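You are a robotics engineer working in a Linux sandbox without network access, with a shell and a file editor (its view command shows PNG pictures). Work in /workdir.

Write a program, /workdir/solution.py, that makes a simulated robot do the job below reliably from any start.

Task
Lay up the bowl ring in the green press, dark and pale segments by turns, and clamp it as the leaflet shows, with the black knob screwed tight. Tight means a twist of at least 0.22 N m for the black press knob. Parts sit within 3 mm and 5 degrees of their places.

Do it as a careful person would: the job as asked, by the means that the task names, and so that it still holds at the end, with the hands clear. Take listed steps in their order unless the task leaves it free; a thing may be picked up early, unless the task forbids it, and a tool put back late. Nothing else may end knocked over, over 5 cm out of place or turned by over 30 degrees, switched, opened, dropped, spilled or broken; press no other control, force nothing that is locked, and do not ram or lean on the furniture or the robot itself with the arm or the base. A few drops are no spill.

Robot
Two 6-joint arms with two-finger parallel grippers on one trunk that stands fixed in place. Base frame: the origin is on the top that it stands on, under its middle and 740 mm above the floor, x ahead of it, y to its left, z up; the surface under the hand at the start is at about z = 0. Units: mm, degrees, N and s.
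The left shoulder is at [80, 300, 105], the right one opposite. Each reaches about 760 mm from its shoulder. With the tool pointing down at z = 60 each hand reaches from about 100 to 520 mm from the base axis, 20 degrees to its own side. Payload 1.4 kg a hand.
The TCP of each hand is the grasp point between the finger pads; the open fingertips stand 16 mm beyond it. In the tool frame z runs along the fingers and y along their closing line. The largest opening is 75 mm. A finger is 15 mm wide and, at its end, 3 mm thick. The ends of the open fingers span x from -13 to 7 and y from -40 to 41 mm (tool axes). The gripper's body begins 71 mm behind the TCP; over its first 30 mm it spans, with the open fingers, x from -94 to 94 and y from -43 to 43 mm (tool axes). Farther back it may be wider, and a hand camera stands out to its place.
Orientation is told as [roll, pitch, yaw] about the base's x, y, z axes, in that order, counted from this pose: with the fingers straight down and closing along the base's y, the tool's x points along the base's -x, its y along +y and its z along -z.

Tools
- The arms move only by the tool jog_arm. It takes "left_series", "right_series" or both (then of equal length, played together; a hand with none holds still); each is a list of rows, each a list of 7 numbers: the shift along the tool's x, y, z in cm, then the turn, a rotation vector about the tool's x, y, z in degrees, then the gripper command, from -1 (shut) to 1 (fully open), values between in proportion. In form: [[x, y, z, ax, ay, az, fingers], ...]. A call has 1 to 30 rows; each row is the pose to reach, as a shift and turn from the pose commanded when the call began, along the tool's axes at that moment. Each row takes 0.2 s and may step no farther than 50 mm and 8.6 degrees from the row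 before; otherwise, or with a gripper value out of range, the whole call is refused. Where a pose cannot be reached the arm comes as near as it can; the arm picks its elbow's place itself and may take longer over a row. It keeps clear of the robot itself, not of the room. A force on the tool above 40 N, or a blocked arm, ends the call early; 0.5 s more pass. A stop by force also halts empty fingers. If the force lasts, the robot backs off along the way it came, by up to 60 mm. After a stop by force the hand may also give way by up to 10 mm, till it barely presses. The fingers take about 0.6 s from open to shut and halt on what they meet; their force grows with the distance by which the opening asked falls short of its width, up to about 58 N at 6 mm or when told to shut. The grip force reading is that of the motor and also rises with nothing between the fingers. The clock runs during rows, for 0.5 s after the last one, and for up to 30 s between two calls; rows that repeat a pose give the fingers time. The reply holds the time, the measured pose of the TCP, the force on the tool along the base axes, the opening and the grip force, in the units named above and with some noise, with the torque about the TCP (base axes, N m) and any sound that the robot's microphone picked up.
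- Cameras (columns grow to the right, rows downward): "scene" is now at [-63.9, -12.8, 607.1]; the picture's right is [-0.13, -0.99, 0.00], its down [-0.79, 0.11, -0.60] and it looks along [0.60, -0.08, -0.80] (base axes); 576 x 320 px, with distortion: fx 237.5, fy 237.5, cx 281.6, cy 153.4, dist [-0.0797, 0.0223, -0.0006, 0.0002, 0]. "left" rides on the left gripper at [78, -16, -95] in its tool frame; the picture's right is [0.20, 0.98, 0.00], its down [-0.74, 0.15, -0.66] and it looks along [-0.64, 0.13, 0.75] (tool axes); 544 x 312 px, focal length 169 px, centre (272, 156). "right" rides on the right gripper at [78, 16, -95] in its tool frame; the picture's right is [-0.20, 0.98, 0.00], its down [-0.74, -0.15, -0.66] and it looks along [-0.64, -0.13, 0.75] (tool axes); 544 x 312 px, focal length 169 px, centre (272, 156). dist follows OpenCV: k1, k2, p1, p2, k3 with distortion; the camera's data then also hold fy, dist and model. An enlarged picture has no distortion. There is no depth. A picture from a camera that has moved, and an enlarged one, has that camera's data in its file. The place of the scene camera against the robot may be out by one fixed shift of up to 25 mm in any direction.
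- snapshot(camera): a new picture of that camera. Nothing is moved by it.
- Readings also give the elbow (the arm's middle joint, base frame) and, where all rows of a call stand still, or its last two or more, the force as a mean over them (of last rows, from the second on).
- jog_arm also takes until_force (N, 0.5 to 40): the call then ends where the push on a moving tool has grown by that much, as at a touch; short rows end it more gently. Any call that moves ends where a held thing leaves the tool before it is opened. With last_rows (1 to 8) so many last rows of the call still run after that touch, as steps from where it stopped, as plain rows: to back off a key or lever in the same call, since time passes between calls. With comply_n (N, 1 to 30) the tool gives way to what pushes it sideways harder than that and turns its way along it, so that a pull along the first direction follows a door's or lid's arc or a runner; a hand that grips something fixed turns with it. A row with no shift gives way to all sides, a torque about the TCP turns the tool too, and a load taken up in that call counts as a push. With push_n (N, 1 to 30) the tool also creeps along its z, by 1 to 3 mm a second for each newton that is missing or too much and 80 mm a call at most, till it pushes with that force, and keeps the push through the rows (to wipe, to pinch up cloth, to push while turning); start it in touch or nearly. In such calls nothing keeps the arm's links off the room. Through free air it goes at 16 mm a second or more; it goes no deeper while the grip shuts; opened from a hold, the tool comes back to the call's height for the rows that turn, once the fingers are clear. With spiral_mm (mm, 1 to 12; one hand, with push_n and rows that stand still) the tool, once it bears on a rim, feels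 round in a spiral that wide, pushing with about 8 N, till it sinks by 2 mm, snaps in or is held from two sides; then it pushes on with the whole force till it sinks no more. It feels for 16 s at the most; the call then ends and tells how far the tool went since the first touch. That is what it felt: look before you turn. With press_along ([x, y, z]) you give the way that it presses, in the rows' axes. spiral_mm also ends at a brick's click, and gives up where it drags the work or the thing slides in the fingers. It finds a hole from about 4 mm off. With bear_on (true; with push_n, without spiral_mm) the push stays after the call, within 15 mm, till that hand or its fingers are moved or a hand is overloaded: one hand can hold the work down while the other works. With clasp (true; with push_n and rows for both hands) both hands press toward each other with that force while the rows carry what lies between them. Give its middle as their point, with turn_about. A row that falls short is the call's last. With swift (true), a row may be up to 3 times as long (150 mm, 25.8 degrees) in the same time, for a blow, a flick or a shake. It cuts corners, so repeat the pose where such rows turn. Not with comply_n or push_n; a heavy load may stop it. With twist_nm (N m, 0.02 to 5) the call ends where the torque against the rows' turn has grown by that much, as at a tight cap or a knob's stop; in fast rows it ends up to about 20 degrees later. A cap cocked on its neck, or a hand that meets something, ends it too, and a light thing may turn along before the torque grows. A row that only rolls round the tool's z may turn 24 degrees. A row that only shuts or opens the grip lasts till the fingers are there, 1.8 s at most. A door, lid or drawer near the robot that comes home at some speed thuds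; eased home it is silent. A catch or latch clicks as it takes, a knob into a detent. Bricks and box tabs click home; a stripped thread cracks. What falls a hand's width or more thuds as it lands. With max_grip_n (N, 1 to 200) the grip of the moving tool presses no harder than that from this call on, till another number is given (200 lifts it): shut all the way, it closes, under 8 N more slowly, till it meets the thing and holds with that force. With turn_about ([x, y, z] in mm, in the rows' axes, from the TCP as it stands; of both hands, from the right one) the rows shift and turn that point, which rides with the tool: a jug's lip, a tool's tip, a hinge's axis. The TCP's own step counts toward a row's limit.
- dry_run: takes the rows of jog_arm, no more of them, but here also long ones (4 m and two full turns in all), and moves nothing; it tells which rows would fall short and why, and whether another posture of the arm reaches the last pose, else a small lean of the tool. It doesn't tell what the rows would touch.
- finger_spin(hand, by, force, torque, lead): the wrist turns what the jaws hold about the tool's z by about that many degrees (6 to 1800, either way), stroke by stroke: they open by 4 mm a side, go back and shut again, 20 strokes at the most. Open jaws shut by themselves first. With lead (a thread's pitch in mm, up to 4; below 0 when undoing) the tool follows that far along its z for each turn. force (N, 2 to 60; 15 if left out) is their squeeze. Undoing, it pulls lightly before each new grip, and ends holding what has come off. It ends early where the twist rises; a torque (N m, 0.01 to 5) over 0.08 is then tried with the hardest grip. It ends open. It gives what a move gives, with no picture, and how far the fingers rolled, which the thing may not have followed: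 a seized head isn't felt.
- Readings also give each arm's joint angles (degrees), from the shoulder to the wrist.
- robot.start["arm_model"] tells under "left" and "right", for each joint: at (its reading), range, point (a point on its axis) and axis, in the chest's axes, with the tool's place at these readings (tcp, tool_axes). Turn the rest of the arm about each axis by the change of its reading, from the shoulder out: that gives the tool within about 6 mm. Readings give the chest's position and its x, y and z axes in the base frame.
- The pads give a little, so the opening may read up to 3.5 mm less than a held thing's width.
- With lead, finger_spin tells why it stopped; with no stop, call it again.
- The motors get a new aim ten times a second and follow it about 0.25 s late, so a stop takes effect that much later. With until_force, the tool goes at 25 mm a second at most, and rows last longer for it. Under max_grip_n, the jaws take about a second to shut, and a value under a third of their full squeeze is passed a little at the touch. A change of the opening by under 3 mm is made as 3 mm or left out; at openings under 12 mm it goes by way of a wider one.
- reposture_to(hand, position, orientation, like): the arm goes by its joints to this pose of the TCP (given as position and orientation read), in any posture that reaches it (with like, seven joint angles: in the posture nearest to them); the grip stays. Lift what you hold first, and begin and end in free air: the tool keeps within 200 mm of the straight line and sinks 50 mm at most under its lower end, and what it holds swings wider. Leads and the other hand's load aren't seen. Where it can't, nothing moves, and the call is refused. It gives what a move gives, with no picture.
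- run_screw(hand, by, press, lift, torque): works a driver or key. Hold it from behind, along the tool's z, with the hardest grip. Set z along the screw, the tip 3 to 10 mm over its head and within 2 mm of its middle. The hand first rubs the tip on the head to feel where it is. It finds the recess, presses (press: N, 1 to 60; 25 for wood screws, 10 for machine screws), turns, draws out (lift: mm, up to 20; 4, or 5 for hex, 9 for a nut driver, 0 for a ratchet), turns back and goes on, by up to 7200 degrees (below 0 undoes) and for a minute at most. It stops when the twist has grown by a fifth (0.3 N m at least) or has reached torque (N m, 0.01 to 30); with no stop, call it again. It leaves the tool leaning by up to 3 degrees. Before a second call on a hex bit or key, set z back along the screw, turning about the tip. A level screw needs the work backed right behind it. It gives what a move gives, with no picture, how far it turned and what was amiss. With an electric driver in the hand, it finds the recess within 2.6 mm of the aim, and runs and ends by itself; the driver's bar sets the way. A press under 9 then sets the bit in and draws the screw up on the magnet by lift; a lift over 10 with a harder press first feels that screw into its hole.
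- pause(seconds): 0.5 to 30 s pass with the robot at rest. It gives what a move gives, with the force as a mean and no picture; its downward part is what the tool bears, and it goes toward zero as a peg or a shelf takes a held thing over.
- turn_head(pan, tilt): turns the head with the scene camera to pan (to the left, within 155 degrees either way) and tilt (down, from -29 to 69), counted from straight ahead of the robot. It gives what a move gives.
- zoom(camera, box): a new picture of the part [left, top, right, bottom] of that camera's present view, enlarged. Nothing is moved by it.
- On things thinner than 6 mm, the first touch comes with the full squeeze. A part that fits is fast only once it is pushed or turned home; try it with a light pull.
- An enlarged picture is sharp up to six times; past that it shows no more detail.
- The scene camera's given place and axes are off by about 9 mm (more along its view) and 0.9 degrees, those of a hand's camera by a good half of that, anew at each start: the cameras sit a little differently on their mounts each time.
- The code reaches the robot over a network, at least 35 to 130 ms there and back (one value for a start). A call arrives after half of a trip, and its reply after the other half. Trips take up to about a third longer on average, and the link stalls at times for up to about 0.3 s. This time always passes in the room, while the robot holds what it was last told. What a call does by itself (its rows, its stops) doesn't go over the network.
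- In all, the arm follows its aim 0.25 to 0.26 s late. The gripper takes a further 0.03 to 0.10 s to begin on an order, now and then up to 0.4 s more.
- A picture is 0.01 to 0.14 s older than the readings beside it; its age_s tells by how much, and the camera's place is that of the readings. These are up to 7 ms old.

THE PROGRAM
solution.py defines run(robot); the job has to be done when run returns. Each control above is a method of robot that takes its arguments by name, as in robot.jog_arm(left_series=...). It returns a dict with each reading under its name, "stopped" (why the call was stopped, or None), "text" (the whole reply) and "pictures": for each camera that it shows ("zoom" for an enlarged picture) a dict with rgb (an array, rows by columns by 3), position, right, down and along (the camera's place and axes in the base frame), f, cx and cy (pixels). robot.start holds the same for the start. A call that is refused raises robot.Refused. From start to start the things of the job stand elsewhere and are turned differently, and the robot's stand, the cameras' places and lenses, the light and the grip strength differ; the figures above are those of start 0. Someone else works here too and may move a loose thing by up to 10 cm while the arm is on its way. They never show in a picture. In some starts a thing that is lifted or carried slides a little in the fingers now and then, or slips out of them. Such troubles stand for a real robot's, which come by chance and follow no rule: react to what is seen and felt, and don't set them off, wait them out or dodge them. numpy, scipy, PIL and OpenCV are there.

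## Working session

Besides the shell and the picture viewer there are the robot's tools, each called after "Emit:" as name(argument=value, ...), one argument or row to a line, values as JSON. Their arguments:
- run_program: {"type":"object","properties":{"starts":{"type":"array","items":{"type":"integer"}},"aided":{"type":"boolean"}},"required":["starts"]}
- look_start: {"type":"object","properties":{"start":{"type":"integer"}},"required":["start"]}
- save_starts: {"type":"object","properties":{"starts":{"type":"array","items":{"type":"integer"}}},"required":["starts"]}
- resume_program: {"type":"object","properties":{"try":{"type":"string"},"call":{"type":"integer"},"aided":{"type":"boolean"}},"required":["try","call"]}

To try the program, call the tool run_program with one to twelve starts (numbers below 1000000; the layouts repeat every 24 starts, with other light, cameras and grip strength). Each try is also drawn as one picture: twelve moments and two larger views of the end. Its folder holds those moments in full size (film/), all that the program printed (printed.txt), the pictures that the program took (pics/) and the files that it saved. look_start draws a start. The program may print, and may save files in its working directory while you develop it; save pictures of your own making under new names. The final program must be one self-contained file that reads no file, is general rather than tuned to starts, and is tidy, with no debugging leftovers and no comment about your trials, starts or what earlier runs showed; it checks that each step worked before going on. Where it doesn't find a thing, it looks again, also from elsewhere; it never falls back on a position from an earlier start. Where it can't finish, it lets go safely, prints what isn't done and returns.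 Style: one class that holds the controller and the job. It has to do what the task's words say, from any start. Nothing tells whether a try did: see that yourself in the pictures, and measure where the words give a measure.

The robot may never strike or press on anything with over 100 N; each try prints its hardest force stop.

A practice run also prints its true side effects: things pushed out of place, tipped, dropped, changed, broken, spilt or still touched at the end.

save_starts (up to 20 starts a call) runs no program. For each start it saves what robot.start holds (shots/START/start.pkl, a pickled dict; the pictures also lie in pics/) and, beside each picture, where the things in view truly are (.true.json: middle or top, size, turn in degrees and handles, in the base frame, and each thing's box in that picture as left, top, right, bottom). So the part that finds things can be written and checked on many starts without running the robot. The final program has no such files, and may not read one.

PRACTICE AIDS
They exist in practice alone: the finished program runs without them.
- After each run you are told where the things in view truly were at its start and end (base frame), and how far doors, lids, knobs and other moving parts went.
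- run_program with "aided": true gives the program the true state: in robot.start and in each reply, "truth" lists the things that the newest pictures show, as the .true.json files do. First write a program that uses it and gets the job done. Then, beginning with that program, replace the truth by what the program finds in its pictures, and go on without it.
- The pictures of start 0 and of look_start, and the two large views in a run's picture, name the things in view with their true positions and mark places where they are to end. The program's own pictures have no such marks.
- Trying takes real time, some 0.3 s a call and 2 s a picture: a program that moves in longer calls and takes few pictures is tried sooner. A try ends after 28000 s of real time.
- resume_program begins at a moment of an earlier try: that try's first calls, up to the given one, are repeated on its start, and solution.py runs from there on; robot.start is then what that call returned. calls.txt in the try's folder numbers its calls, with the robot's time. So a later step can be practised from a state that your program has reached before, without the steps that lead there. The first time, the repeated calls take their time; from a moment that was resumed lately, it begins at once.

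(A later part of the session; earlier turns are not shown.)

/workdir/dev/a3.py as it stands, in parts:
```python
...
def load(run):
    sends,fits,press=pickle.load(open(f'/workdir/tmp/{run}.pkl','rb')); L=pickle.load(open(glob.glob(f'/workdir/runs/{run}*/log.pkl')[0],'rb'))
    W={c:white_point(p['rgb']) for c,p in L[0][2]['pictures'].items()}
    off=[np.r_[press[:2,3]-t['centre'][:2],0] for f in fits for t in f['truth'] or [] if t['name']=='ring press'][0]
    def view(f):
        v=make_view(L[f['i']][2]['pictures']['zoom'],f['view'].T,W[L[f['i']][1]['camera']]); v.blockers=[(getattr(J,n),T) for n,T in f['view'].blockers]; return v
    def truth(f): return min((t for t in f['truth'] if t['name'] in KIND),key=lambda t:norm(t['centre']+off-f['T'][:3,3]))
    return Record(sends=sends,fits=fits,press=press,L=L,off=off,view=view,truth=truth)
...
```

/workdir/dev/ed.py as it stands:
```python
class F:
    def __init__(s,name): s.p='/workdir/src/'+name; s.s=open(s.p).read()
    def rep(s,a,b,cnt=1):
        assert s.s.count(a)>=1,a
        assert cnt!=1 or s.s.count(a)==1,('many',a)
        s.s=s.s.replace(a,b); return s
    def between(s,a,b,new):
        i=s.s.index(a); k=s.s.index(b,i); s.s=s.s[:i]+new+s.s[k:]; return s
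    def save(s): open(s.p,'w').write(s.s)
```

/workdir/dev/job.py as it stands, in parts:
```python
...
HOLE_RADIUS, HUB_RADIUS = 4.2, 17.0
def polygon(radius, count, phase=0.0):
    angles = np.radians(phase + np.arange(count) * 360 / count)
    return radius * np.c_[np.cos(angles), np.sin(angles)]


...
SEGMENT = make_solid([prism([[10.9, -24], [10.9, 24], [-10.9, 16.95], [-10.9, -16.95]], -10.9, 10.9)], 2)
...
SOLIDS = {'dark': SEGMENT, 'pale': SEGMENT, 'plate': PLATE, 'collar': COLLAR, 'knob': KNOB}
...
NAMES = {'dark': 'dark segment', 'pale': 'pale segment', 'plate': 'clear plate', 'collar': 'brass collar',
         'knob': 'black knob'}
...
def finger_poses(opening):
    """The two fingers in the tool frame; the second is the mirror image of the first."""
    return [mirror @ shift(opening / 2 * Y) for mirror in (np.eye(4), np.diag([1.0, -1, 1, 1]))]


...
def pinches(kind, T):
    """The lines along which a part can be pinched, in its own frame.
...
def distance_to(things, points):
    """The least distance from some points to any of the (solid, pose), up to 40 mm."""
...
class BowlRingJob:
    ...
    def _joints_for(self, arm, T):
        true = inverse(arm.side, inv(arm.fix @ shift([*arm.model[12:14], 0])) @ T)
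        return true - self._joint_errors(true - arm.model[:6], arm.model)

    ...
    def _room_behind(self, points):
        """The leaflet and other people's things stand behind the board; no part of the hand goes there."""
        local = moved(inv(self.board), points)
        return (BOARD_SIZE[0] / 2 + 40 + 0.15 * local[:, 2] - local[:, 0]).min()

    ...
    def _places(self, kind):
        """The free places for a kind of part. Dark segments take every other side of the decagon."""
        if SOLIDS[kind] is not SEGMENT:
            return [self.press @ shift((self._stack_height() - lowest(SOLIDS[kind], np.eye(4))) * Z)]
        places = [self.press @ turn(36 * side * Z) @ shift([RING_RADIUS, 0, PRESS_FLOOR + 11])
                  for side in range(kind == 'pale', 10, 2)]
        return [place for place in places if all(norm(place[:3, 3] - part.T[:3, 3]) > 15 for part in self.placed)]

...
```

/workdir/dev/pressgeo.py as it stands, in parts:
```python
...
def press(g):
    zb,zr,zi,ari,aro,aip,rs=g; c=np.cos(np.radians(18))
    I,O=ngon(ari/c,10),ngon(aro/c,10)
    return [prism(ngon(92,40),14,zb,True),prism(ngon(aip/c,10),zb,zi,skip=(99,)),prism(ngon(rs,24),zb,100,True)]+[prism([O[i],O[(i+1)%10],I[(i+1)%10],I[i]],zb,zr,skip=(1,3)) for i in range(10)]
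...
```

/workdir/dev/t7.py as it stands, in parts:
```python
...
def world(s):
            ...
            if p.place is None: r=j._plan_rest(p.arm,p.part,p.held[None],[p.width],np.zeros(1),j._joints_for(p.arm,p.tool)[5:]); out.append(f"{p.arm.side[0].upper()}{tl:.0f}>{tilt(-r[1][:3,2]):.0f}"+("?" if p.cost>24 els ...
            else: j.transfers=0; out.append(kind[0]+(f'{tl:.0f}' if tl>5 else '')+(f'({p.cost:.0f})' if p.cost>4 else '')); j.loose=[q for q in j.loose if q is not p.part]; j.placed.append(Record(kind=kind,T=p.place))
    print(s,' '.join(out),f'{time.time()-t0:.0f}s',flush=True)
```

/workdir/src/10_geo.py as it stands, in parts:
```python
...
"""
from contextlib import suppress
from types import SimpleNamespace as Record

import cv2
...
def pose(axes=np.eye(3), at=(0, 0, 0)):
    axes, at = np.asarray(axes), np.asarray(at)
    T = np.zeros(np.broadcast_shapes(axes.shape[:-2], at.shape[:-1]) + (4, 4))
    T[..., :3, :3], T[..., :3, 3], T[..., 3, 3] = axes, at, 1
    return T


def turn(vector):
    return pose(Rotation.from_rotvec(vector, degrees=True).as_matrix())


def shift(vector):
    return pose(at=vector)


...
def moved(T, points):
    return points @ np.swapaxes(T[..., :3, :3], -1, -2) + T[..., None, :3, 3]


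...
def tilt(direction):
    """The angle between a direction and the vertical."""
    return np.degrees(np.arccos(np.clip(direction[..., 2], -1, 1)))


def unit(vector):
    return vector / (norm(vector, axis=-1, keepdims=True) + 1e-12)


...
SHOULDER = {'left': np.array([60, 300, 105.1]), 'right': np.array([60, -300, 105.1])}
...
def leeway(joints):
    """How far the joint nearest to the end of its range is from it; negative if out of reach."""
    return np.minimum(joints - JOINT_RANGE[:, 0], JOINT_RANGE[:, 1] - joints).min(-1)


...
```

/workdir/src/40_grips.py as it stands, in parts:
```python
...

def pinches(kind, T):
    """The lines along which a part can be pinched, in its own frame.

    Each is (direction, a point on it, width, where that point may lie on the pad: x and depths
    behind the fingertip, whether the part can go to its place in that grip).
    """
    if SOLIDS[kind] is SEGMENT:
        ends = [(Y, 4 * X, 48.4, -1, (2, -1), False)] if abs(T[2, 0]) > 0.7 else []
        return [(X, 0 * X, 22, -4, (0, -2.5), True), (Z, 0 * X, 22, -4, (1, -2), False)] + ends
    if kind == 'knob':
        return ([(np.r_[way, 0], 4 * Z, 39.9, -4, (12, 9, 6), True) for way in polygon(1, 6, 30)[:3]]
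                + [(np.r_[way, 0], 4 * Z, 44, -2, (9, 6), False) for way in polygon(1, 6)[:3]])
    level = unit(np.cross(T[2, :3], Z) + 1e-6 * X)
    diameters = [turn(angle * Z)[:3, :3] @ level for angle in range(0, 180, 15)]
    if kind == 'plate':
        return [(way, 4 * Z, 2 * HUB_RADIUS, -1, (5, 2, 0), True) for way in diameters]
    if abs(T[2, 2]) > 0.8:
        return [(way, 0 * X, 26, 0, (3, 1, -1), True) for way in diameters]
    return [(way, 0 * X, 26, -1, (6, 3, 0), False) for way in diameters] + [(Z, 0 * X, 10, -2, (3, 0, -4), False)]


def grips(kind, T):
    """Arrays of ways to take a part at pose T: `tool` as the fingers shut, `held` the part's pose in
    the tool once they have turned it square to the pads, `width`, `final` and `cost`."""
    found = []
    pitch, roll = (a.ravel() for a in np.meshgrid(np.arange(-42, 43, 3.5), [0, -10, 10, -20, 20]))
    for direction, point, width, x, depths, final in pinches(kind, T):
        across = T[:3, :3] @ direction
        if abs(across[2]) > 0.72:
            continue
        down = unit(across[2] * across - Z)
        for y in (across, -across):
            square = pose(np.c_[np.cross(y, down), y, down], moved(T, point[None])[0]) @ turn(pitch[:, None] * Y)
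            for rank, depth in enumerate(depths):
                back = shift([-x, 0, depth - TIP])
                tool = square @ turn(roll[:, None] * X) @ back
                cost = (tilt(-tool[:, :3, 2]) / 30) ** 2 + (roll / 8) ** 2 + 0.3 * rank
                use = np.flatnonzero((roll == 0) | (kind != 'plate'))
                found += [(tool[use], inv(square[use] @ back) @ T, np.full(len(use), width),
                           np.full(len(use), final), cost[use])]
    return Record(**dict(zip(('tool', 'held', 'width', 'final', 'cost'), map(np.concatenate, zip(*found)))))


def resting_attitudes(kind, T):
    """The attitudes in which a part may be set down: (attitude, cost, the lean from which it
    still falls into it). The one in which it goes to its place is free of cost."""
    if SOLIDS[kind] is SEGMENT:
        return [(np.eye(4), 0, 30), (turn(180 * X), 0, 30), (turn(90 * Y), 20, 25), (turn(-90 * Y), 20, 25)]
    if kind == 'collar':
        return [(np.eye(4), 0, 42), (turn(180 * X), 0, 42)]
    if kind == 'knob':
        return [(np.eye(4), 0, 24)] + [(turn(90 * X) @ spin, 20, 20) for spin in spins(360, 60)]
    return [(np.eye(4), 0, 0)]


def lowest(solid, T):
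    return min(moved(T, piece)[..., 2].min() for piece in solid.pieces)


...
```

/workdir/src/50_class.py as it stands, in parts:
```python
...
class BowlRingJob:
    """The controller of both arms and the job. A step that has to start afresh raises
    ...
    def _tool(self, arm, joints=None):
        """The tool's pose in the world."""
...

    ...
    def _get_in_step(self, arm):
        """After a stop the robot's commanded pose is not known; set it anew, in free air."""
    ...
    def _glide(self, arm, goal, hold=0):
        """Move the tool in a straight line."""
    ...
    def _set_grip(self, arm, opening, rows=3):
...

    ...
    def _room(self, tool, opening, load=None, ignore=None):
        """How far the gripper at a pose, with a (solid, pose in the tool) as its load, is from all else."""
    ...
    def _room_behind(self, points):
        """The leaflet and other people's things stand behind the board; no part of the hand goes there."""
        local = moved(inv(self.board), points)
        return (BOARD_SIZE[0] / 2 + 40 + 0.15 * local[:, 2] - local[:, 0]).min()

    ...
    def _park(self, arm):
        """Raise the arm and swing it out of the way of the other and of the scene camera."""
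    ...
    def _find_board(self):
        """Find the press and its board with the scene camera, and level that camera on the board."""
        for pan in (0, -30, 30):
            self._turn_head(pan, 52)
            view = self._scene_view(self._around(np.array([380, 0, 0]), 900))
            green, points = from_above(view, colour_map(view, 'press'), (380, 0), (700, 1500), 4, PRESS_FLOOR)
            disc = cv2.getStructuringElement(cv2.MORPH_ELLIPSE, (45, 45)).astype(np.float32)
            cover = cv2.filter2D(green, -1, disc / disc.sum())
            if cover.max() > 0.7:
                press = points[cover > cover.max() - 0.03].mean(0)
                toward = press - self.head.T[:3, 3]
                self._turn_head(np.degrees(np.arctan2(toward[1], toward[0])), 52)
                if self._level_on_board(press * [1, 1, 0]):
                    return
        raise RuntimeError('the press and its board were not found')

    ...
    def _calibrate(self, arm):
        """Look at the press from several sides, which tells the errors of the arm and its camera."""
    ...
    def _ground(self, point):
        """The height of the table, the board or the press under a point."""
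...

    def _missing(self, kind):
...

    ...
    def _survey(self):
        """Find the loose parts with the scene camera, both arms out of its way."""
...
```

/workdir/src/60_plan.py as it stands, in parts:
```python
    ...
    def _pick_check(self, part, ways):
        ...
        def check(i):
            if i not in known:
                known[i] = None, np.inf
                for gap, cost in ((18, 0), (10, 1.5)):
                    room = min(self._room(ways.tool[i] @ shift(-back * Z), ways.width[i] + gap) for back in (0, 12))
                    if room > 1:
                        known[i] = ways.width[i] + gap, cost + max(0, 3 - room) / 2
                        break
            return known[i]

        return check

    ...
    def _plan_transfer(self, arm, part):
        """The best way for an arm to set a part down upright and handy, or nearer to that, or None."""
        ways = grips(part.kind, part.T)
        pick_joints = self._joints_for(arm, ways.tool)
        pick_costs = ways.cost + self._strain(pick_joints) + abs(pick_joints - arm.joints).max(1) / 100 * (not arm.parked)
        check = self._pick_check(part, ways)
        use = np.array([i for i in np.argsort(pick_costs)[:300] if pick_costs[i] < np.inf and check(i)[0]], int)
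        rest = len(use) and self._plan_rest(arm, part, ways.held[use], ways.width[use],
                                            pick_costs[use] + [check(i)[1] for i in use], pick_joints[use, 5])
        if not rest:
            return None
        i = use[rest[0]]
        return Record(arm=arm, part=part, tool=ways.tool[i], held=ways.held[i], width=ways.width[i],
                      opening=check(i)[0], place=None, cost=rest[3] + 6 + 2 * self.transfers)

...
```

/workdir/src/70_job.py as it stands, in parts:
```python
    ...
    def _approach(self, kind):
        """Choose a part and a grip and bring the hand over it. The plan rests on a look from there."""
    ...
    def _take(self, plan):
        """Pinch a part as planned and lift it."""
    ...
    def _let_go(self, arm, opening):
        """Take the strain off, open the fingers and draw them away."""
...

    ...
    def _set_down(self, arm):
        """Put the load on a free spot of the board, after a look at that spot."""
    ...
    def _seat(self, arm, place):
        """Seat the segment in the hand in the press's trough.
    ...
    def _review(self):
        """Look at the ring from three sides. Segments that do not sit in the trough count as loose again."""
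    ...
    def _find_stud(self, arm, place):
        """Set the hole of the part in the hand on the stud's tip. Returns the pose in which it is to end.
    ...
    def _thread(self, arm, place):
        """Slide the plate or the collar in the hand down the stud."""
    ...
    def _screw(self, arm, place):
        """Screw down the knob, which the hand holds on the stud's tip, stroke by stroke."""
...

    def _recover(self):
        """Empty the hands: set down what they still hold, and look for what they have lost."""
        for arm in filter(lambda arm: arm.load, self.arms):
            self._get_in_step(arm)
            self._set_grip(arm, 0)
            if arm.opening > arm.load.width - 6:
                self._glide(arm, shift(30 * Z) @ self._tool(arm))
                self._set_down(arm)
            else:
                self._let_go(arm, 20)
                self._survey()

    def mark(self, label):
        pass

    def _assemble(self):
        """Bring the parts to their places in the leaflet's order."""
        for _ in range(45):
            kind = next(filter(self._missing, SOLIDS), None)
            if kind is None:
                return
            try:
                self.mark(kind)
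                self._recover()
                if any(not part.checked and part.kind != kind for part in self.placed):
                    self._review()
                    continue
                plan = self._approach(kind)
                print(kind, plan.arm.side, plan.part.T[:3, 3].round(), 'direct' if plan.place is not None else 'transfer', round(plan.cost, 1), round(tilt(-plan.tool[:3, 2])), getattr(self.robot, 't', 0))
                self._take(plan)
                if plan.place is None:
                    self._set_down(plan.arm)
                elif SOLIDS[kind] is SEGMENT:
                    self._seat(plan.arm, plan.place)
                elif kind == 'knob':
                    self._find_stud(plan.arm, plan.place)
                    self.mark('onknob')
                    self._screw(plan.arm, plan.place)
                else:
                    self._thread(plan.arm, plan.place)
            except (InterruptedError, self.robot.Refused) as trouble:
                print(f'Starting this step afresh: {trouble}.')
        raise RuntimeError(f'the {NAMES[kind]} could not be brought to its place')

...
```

View /workdir/tmp/m.png

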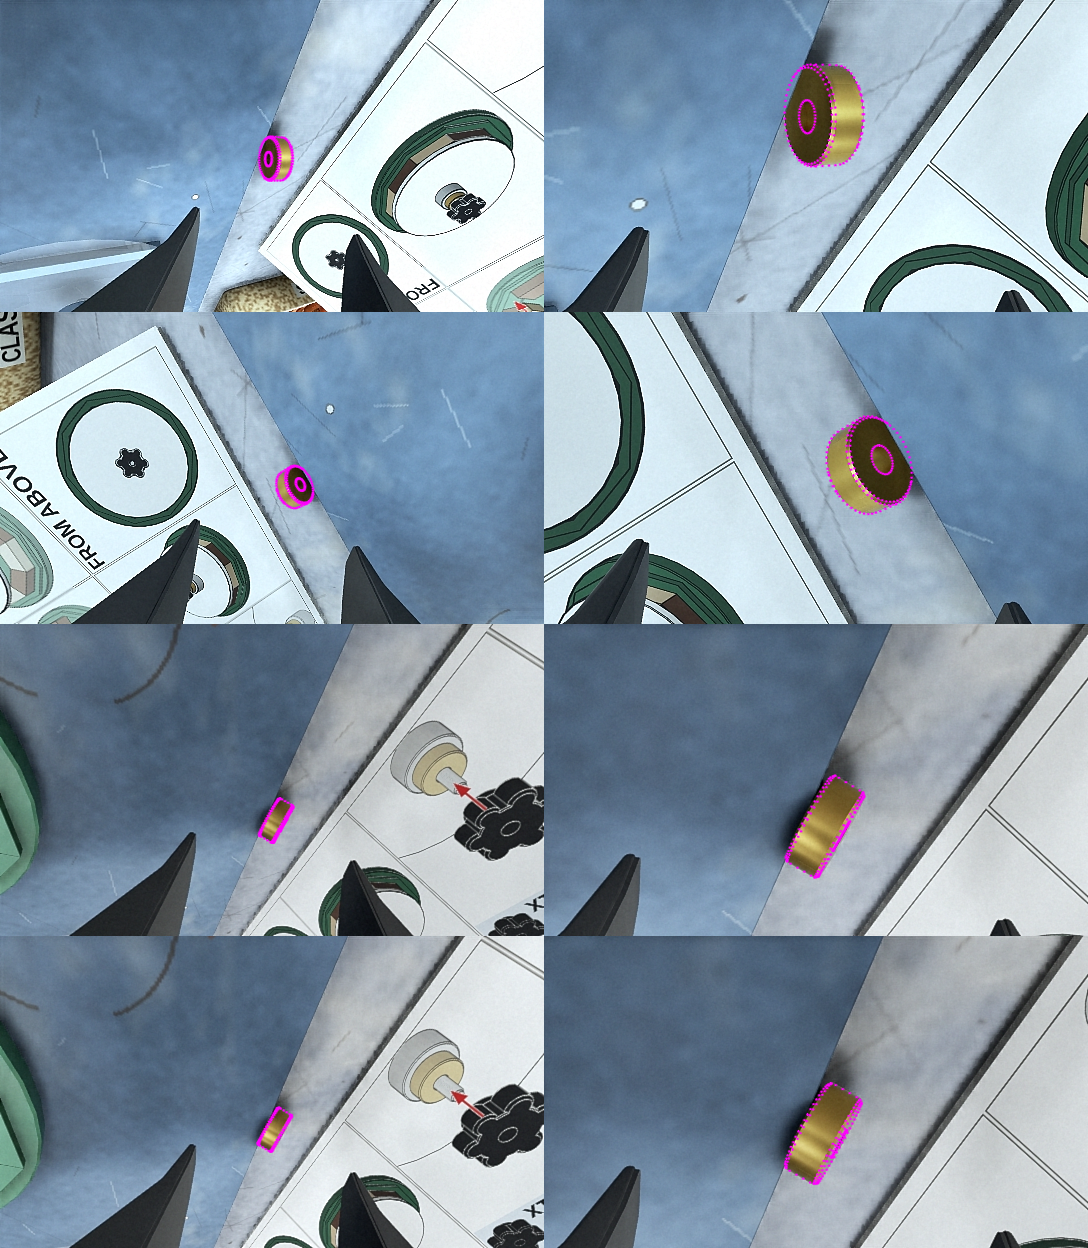

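```bash
cd /workdir/dev && export OMP_NUM_THREADS=1 && cat > t8.py <<'E'
import sys; sys.argv=['',0,'99'][:2]+['2']
src=open('t7.py').read().split('seed=int')[0]; seed=0; exec(src)
for s in(2,10):
    j=world(s); p=[p for p in j.loose if p.kind=='collar'][0]
    j.loose=[p]
    for k in('dark','pale','plate'):
        for pl in j._places(k): j.placed.append(Record(kind=k,T=pl))
    T=p.T; res=[]
    pitch,roll,skew=(a.ravel() for a in np.meshgrid(np.arange(-49,50,3.5),[0,-10,10,-20,20,-30,30],[0,-15,15,-30,30]))
    for a in j.arms:
      for n,(direction,point,width,x,depths,final) in enumerate(pinches('collar',T)):
        across=T[:3,:3]@direction
        if abs(across[2])>.8: continue
        down=unit(across[2]*across-Z)
        for y in(across,-across):
            square=pose(np.c_[np.cross(y,down),y,down],moved(T,point[None])[0])@turn(pitch[:,None]*Y)
            for depth in depths:
              for xx in (x,x-3):
                tool=square@turn(roll[:,None]*X)@turn(skew[:,None]*Z)@shift([-xx,0,depth-TIP]); q=j._joints_for(a,tool)
                for i in np.flatnonzero(leeway(q)>2):
                    hand=[(FINGER,tool[i]@f) for f in finger_poses(width+12)]; F=np.vstack([moved(T_,s_.points) for s_,T_ in hand]); B=moved(tool[i],BODY.points)
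                    r=[F[:,2].min(),distance_to([(BOARD,j.board)],F),distance_to([(BOARD,j.board)],B),j._room_behind(np.vstack([F,B]))+8,distance_to([(COLLAR,p.T)],F)]
                    if min(r)<0: continue
                    r+=[distance_to([(PRESS,j.press)]+[(SOLIDS[u.kind],u.T) for u in j.placed],np.vstack([F,B]))]
                    res.append([min(r),a.side=='left',n,width,depth,xx,pitch[i],roll[i],skew[i],tilt(-tool[i,:3,2]),leeway(q[i]),*r])
    res=np.array(res); print(s,len(res)); print(' min left n width depth x pitch roll skew tilt leeway | floor fboard bboard behind collar press')
    for lim in (0,10,20,30):
      for sk in (0,15,30):
        sub=res[(abs(res[:,7])<=lim)&(abs(res[:,8])<=sk)]
        if len(sub): print(lim,sk,sub[np.argsort(-sub[:,0])[0]].round(0))
E
time python t8.py
```

```text
2 106
 min left n width depth x pitch roll skew tilt leeway | floor fboard bboard behind collar press
0 0 [ -0.   1.  11.  26.   0.  -1. -32.   0.   0.  35.  12.   4.   1.  18.  13.   6.  -0.]
0 15 [  1.   1.  11.  26.   0.  -1. -32.   0.  15.  35.   7.   6.   1.  17.   9.   5.   1.]
0 30 [  1.   1.  11.  26.   0.  -1. -32.   0.  15.  35.   7.   6.   1.  17.   9.   5.   1.]
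10 0 [ 0.  1. 12. 10. -4. -5. 38. 10.  0. 40.  5. 14.  0.  3.  8.  4. 40.]
10 15 [  1.   1.  11.  26.   0.  -1. -32.   0.  15.  35.   7.   6.   1.  17.   9.   5.   1.]
10 30 [  1.   1.  11.  26.   0.  -1. -32.   0.  15.  35.   7.   6.   1.  17.   9.   5.   1.]
20 0 [ 0.  1. 12. 10. -4. -5. 38. 10.  0. 40.  5. 14.  0.  3.  8.  4. 40.]
20 15 [  1.   1.   1.  26.   0.  -1. -35.  20. -15.  34.   2.   6.   1.  19.  18.   6.   1.]
20 30 [  1.   1.   9.  26.   3.  -1. -32. -20.  30.  36.  11.   2.   1.  11.   1.   6.   2.]
30 0 [  1.   1.   1.  26.   3.  -1. -35.  30.   0.  35.   8.   3.   1.  12.   2.   6.   3.]
30 15 [  1.   1.   1.  26.   0.  -1. -35.  20. -15.  34.   2.   6.   1.  19.  18.   6.   1.]
30 30 [  1.   1.   9.  26.   3.  -1. -32. -20.  30.  36.  11.   2.   1.  11.   1.   6.   2.]
10 1
 min left n width depth x pitch roll skew tilt leeway | floor fboard bboard behind collar press
10 0 [ -1.   1.  10.  26.   0.  -1. -35. -10.   0.  36.  31.   4.   0.  15.   7.   6.  -1.]
10 15 [ -1.   1.  10.  26.   0.  -1. -35. -10.   0.  36.  31.   4.   0.  15.   7.   6.  -1.]
10 30 [ -1.   1.  10.  26.   0.  -1. -35. -10.   0.  36.  31.   4.   0.  15.   7.   6.  -1.]
20 0 [ -1.   1.  10.  26.   0.  -1. -35. -10.   0.  36.  31.   4.   0.  15.   7.   6.  -1.]
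20 15 [ -1.   1.  10.  26.   0.  -1. -35. -10.   0.  36.  31.   4.   0.  15.   7.   6.  -1.]
20 30 [ -1.   1.  10.  26.   0.  -1. -35. -10.   0.  36.  31.   4.   0.  15.   7.   6.  -1.]
30 0 [ -1.   1.  10.  26.   0.  -1. -35. -10.   0.  36.  31.   4.   0.  15.   7.   6.  -1.]
30 15 [ -1.   1.  10.  26.   0.  -1. -35. -10.   0.  36.  31.   4.   0.  15.   7.   6.  -1.]
30 30 [ -1.   1.  10.  26.   0.  -1. -35. -10.   0.  36.  31.   4.   0.  15.   7.   6.  -1.]
real	0m7.756s
user	0m7.679s
sys	0m0.044s
```

```bash
cd /workdir/dev && export OMP_NUM_THREADS=1 && sed -i 's/for xx in (x,x-3)/for xx in (x,x+3,x+5,x+7)/; s/for sk in (0,15,30)/for sk in (0,15)/; s/for lim in (0,10,20,30)/for lim in (0,10,20)/; s/print(lim,sk,sub\[np.argsort(-sub\[:,0\])\[0\]\].round(0))/print(lim,sk,"\\n",sub[np.argsort(-sub[:,0])[:4]].round(0))/' t8.py && time python t8.py
```

```text
2 886
 min left n width depth x pitch roll skew tilt leeway | floor fboard bboard behind collar press
0 0 
 [[  3.   1.  11.  26.   0.   4. -32.   0.   0.  35.   5.   7.   4.  21.  10.   6.   3.]
 [  2.   1.  11.  26.   0.   2. -32.   0.   0.  35.   9.   6.   2.  20.  11.   6.   2.]
 [  1.   0.   2.  26.   0.   4. -35.   0.   0.  45.   4.   2.   1.   4.  14.   6.  17.]
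 [  1.   1.  11.  26.   3.   4. -32.   0.   0.  35.   3.   4.   4.  18.   8.   6.   1.]]
0 15 
 [[  4.   1.   0.  26.   3.   6. -38.   0. -15.  39.  16.   7.   4.   9.  20.   5.   6.]
 [  3.   1.   0.  26.   6.   6. -38.   0. -15.  39.  15.   5.   3.   7.  17.   5.   7.]
 [  3.   1.   0.  26.   0.   6. -38.   0. -15.  39.  17.   9.   3.  12.  22.   5.   5.]
 [  3.   1.  11.  26.   0.   4. -32.   0.   0.  35.   5.   7.   4.  21.  10.   6.   3.]]
10 0 
 [[  3.   1.  10.  26.   0.   6. -32. -10.   0.  36.  12.   5.   3.  23.   7.   6.   4.]
 [  3.   1.  11.  26.   3.   6. -38. -10.   0.  38.  13.   8.   5.  11.  20.   6.   3.]
 [  3.   1.  11.  26.   0.   4. -32.   0.   0.  35.   5.   7.   4.  21.  10.   6.   3.]
 [  2.   1.  11.  26.   0.   6. -38. -10.   0.  38.  14.  10.   4.  13.  22.   6.   2.]]
10 15 
 [[  4.   1.   0.  26.   3.   6. -35.  10.  15.  36.   3.  10.   4.  17.   9.   5.   7.]
 [  4.   1.   0.  26.   3.   6. -38.   0. -15.  39.  16.   7.   4.   9.  20.   5.   6.]
 [  3.   1.   0.  26.   3.   6. -38.  10.  15.  40.  22.  10.   3.   9.  17.   5.   3.]
 [  3.   1.  10.  26.   0.   6. -32. -10.   0.  36.  12.   5.   3.  23.   7.   6.   4.]]
20 0 
 [[  3.   1.  10.  26.   0.   6. -32. -10.   0.  36.  12.   5.   3.  23.   7.   6.   4.]
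 [  3.   1.  11.  26.   3.   6. -38. -10.   0.  38.  13.   8.   5.  11.  20.   6.   3.]
 [  3.   1.  10.  26.   6.   6. -38. -20.   0.  36.  12.   3.   3.  13.  11.   5.   6.]
 [  3.   1.  11.  26.   0.   4. -32.   0.   0.  35.   5.   7.   4.  21.  10.   6.   3.]]
20 15 
 [[  4.   1.   0.  26.   3.   6. -35.  10.  15.  36.   3.  10.   4.  17.   9.   5.   7.]
 [  4.   1.   0.  26.   3.   6. -38.   0. -15.  39.  16.   7.   4.   9.  20.   5.   6.]
 [  3.   1.   0.  26.   3.   6. -38.  10.  15.  40.  22.  10.   3.   9.  17.   5.   3.]
 [  3.   1.  10.  26.   0.   6. -32. -10.   0.  36.  12.   5.   3.  23.   7.   6.   4.]]
10 706
 min left n width depth x pitch roll skew tilt leeway | floor fboard bboard behind collar press
0 0 
 [[  3.   1.   0.  26.   0.   6. -32.   0.   0.  32.  11.  13.   4.  30.  16.   6.   3.]
 [  3.   1.   0.  26.   0.   4. -32.   0.   0.  32.  13.  12.   3.  29.  18.   6.   3.]
 [  2.   1.   0.  26.   6.   6. -32.   0.   0.  32.   9.   8.   4.  25.  12.   6.   2.]
 [  2.   1.   0.  26.   0.   2. -32.   0.   0.  32.  16.  11.   2.  28.  19.   6.   2.]]
0 15 
 [[  3.   1.   0.  26.   0.   6. -32.   0.   0.  32.  11.  13.   4.  30.  16.   6.   3.]
 [  3.   1.   0.  26.   0.   4. -32.   0.   0.  32.  13.  12.   3.  29.  18.   6.   3.]
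 [  2.   1.   0.  26.   6.   6. -32.   0.   0.  32.   9.   8.   4.  25.  12.   6.   2.]
 [  2.   1.   0.  26.   0.   2. -32.   0.   0.  32.  16.  11.   2.  28.  19.   6.   2.]]
10 0 
 [[  4.   1.  11.  26.   0.   6. -32. -10.   0.  31.  14.  12.   4.  30.  11.   6.   4.]
 [  3.   1.  11.  26.   3.   6. -32. -10.   0.  31.  13.   9.   3.  27.   9.   6.   4.]
 [  3.   1.   0.  26.   0.   6. -28.  10.   0.  30.   5.  10.   4.  32.   3.   6.   4.]
 [  3.   1.   0.  26.   3.   4. -28.  10.   0.  30.   7.   6.   3.  28.   3.   6.   4.]]
10 15 
 [[  4.   1.  11.  26.   0.   6. -32. -10.   0.  31.  14.  12.   4.  30.  11.   6.   4.]
 [  3.   1.  11.  26.   3.   6. -32. -10.   0.  31.  13.   9.   3.  27.   9.   6.   4.]
 [  3.   1.   0.  26.   0.   6. -28.  10.   0.  30.   5.  10.   4.  32.   3.   6.   4.]
 [  3.   1.   0.  26.   3.   4. -28.  10.   0.  30.   7.   6.   3.  28.   3.   6.   4.]]
20 0 
 [[  4.   1.  11.  26.   0.   6. -32. -10.   0.  31.  14.  12.   4.  30.  11.   6.   4.]
 [  3.   1.  11.  26.   3.   6. -32. -10.   0.  31.  13.   9.   3.  27.   9.   6.   4.]
 [  3.   1.   1.  26.   6.   6. -32.  20.   0.  31.  16.   6.   3.  23.  10.   6.   5.]
 [  3.   1.   1.  26.   3.   6. -32.  20.   0.  31.  16.   8.   3.  26.  12.   6.   3.]]
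20 15 
 [[  4.   1.  11.  26.   0.   6. -32. -10.   0.  31.  14.  12.   4.  30.  11.   6.   4.]
 [  3.   1.  11.  26.   3.   6. -32. -10.   0.  31.  13.   9.   3.  27.   9.   6.   4.]
 [  3.   1.   1.  26.   6.   6. -32.  20.   0.  31.  16.   6.   3.  23.  10.   6.   5.]
 [  3.   1.   1.  26.   3.   6. -32.  20.   0.  31.  16.   8.   3.  26.  12.   6.   3.]]
real	0m14.234s
user	0m14.166s
sys	0m0.064s
```

```bash
cd /workdir/dev && export OMP_NUM_THREADS=1 && python - <<'E'
from ed import F
F('40_grips.py').between("def pinches(kind, T):","def grips(kind, T):",'''def pinches(kind, T):
    """The lines along which a part can be pinched, in its own frame.

    Each is (direction, a point on it, width, the spots of the pad on which that point may lie as
    (x, depth behind the fingertip) with the best first, whether the part can go to its place so).
    """
    if SOLIDS[kind] is SEGMENT:
        ends = [(Y, 4 * X, 48.4, [(-1, 2), (-1, -1)], False)] if abs(T[2, 0]) > 0.7 else []
        return [(X, 0 * X, 22, [(-4, 0), (-4, -2.5)], True), (Z, 0 * X, 22, [(-4, 1), (-4, -2)], False)] + ends
    if kind == 'knob':
        return ([(np.r_[way, 0], 4 * Z, 39.9, [(-4, 12), (-4, 9), (-4, 6)], True) for way in polygon(1, 6, 30)[:3]]
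                + [(np.r_[way, 0], 4 * Z, 44, [(-2, 9), (-2, 6)], False) for way in polygon(1, 6)[:3]])
    level = unit(np.cross(T[2, :3], Z) + 1e-6 * X)
    diameters = [turn(angle * Z)[:3, :3] @ level for angle in range(0, 180, 15)]
    if kind == 'plate':
        return [(way, 4 * Z, 2 * HUB_RADIUS, [(-1, 5), (-1, 2), (-1, 0)], True) for way in diameters]
    if abs(T[2, 2]) > 0.8:
        return [(way, 0 * X, 26, [(0, 3), (0, 1), (0, -1)], True) for way in diameters]
    return ([(way, 0 * X, 26, [(-1, 6), (-1, 3), (4, 5), (4, 2), (6, 2), (4, 0)], False) for way in diameters]
            + [(Z, 0 * X, 10, [(-2, 3), (-2, 0), (-2, -4)], False)])


''').rep("for direction, point, width, x, depths, final in","for direction, point, width, spots, final in").rep("for rank, depth in enumerate(depths):","for rank, (x, depth) in enumerate(spots):").rep("return [(np.eye(4), 0, 42), (turn(180 * X), 0, 42)]","return [(np.eye(4), 0, 48), (turn(180 * X), 0, 48)]").save()
F('60_plan.py').rep('''                for gap, cost in ((18, 0), (10, 1.5)):
                    room = min(self._room(ways.tool[i] @ shift(-back * Z), ways.width[i] + gap) for back in (0, 12))
                    if room > 1:
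                        known[i] = ways.width[i] + gap, cost + max(0, 3 - room) / 2
                        break
''','''                for gap, cost in ((18, 0), (10, 1.5)):
                    room = min(self._room(ways.tool[i] @ shift(-back * Z), ways.width[i] + gap) for back in (0, 12))
                    cost += max(0, 3 - room) / 2 + 8 * max(0, 1 - room)
                    if room > -1.5 and cost < known[i][1]:
                        known[i] = ways.width[i] + gap, cost
                    if room > 1:
                        break
''').rep('''        use = np.array([i for i in np.argsort(pick_costs)[:300] if pick_costs[i] < np.inf and check(i)[0]], int)
''','''        possible = (i for i in np.argsort(pick_costs)[:1500] if pick_costs[i] < np.inf and check(i)[0])
        use = np.array(list(islice(possible, 250)), int)
''').save()
F('10_geo.py').rep("from contextlib import suppress\n","from contextlib import suppress\nfrom itertools import islice\n").save()
F('50_class.py').rep("+ 40 + 0.15 * local[:, 2]","+ 42 + 0.2 * local[:, 2]").save()
f=F('70_job.py')
f.between("    def _recover(self):","    def mark(self",'''    def _empty_hand(self, arm):
        """Set down what a hand still holds, or look for what it has lost."""
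        if arm.load:
            self._get_in_step(arm)
            self._set_grip(arm, 0)
            if arm.opening > arm.load.width - 6:
                self._glide(arm, shift(30 * Z) @ self._tool(arm))
                self._set_down(arm)
            else:
                self._let_go(arm, 20)
                self._survey()

    def _lower_load(self, arm):
        """The last resort: lower what a hand still holds onto what lies under it, and let go."""
        if arm.load:
            self._get_in_step(arm)
            T = self._tool(arm) @ arm.load.held
            self._glide(arm, shift((self._ground(T[:3, 3]) - lowest(SOLIDS[arm.load.kind], T)) * Z) @ self._tool(arm))
            self._let_go(arm, arm.load.width + 16)

''')
i=f.s.index("    def _assemble(self):")
f.s=f.s[:i]+'''    def _step(self, kind):
        """Bring one part of a kind to its place, or into a better position for that."""
        for arm in self.arms:
            self._empty_hand(arm)
        if self.main is None:
            self._find_board()
            self.main = min(self.arms, key=lambda arm: norm(SHOULDER[arm.side][:2] - self.press[:2, 3]))
            self._survey()
        self._calibrate(self.main)
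        if any(not part.checked and part.kind != kind for part in self.placed):
            self._review()
            return
        plan = self._approach(kind)
        print(kind, plan.arm.side, plan.part.T[:3, 3].round(), 'direct' if plan.place is not None else 'transfer', round(plan.cost, 1), round(tilt(-plan.tool[:3, 2])), getattr(self.robot, 't', 0))
        self._take(plan)
        if plan.place is None:
            self._set_down(plan.arm)
        elif SOLIDS[kind] is SEGMENT:
            self._seat(plan.arm, plan.place)
        elif kind == 'knob':
            self._find_stud(plan.arm, plan.place)
            self.mark('onknob')
            self._screw(plan.arm, plan.place)
        else:
            self._thread(plan.arm, plan.place)

    def _assemble(self):
        """Bring the parts to their places in the leaflet's order."""
        for _ in range(45):
            kind = next(filter(self._missing, SOLIDS), None)
            if kind is None:
                return
            try:
                self.mark(kind)
                self._step(kind)
            except (InterruptedError, self.robot.Refused) as trouble:
                print(f'Starting this step afresh: {trouble}.')
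        raise RuntimeError('too many steps went amiss')

    def do(self):
        try:
            self._assemble()
        except RuntimeError as trouble:
            print(f'Giving up: {trouble}.')
        for arm in self.arms:
            for step in (self._empty_hand, self._lower_load, self._park):
                with suppress(RuntimeError, InterruptedError, self.robot.Refused):
                    step(arm)
        undone = [f'{self._missing(kind)} x {NAMES[kind]}' for kind in SOLIDS if self._missing(kind)]
        print('Not done: ' + ', '.join(undone) + '.' if undone else 'The ring is laid up and clamped.')


def run(robot):
    BowlRingJob(robot).do()
'''
f.save()
F('50_class.py').rep('''level that camera on the board."""
''','''level that camera on the board."""
        for arm in self.arms:
            self._park(arm)
''').save()
E
cd .. && ./mk.sh && cd dev && sed -i 's/j.placed.append(Record(kind=kind,T=p.place))/j.placed.append(Record(kind=kind,T=p.place,checked=True))/' t7.py && sed -i 's/elif cfg.get(.state.): j._assemble()/elif cfg.get("state"): j.do()/' main_harness.py && cp main_harness.py ../solution.py && echo '{}' > cfg.json && (python t7.py 0 2 10 8 22 & python t7.py 1 2 10 12 14; wait; python t7.py 2 2 10 & python t7.py 3 2 10; wait)
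```

```text
2 d d d11 d10 L42>28 d11(4) p p21 p26 p18 p37 p28 L35>32 c7 R0>0 k 5s
2 d d d11 d10 L39>29 d11(4) p p21 p26 p18 p37 p28 L35>32 c R0>0 k 5s
10 d d d7 d L21>39 d p p p p p25 p28 L30>38 c7 R42>28 k 5s
10 d d d7 d L21>39 d p p p p p25 p28 L30>38 c R42>28 k 5s
8 d d7 d d L39>29 d p p p L21>20 p L28>33 p p28 c R18>24 k 4s
12 d d19 d14 L26>36 d p p p p10 R0>0? R25>36 p p c k 4s
22 d d d d25 p p p p p11(6) p28 c14 R7>8 k 2s
14 d d d7 d7 d17 p p p p p12 p28 c7 R0>0 k 2s
2 d d d11 d10 L39>29 d11(4) p p21 p26 p18 p33 p28 L35>32 c R0>0 k 5s
2 d d d11 d10 L42>28 d p p21 p26 p18 p33 p28 L38>29 c R0>0 k 5s
10 d d d7 d L21>39 d p p p p p25 p28 L30>38 c R42>28 k 5s
10 d d d7 d L21>39 d p p p p p25 p28 L30>38 c R39>29 k 5s
```

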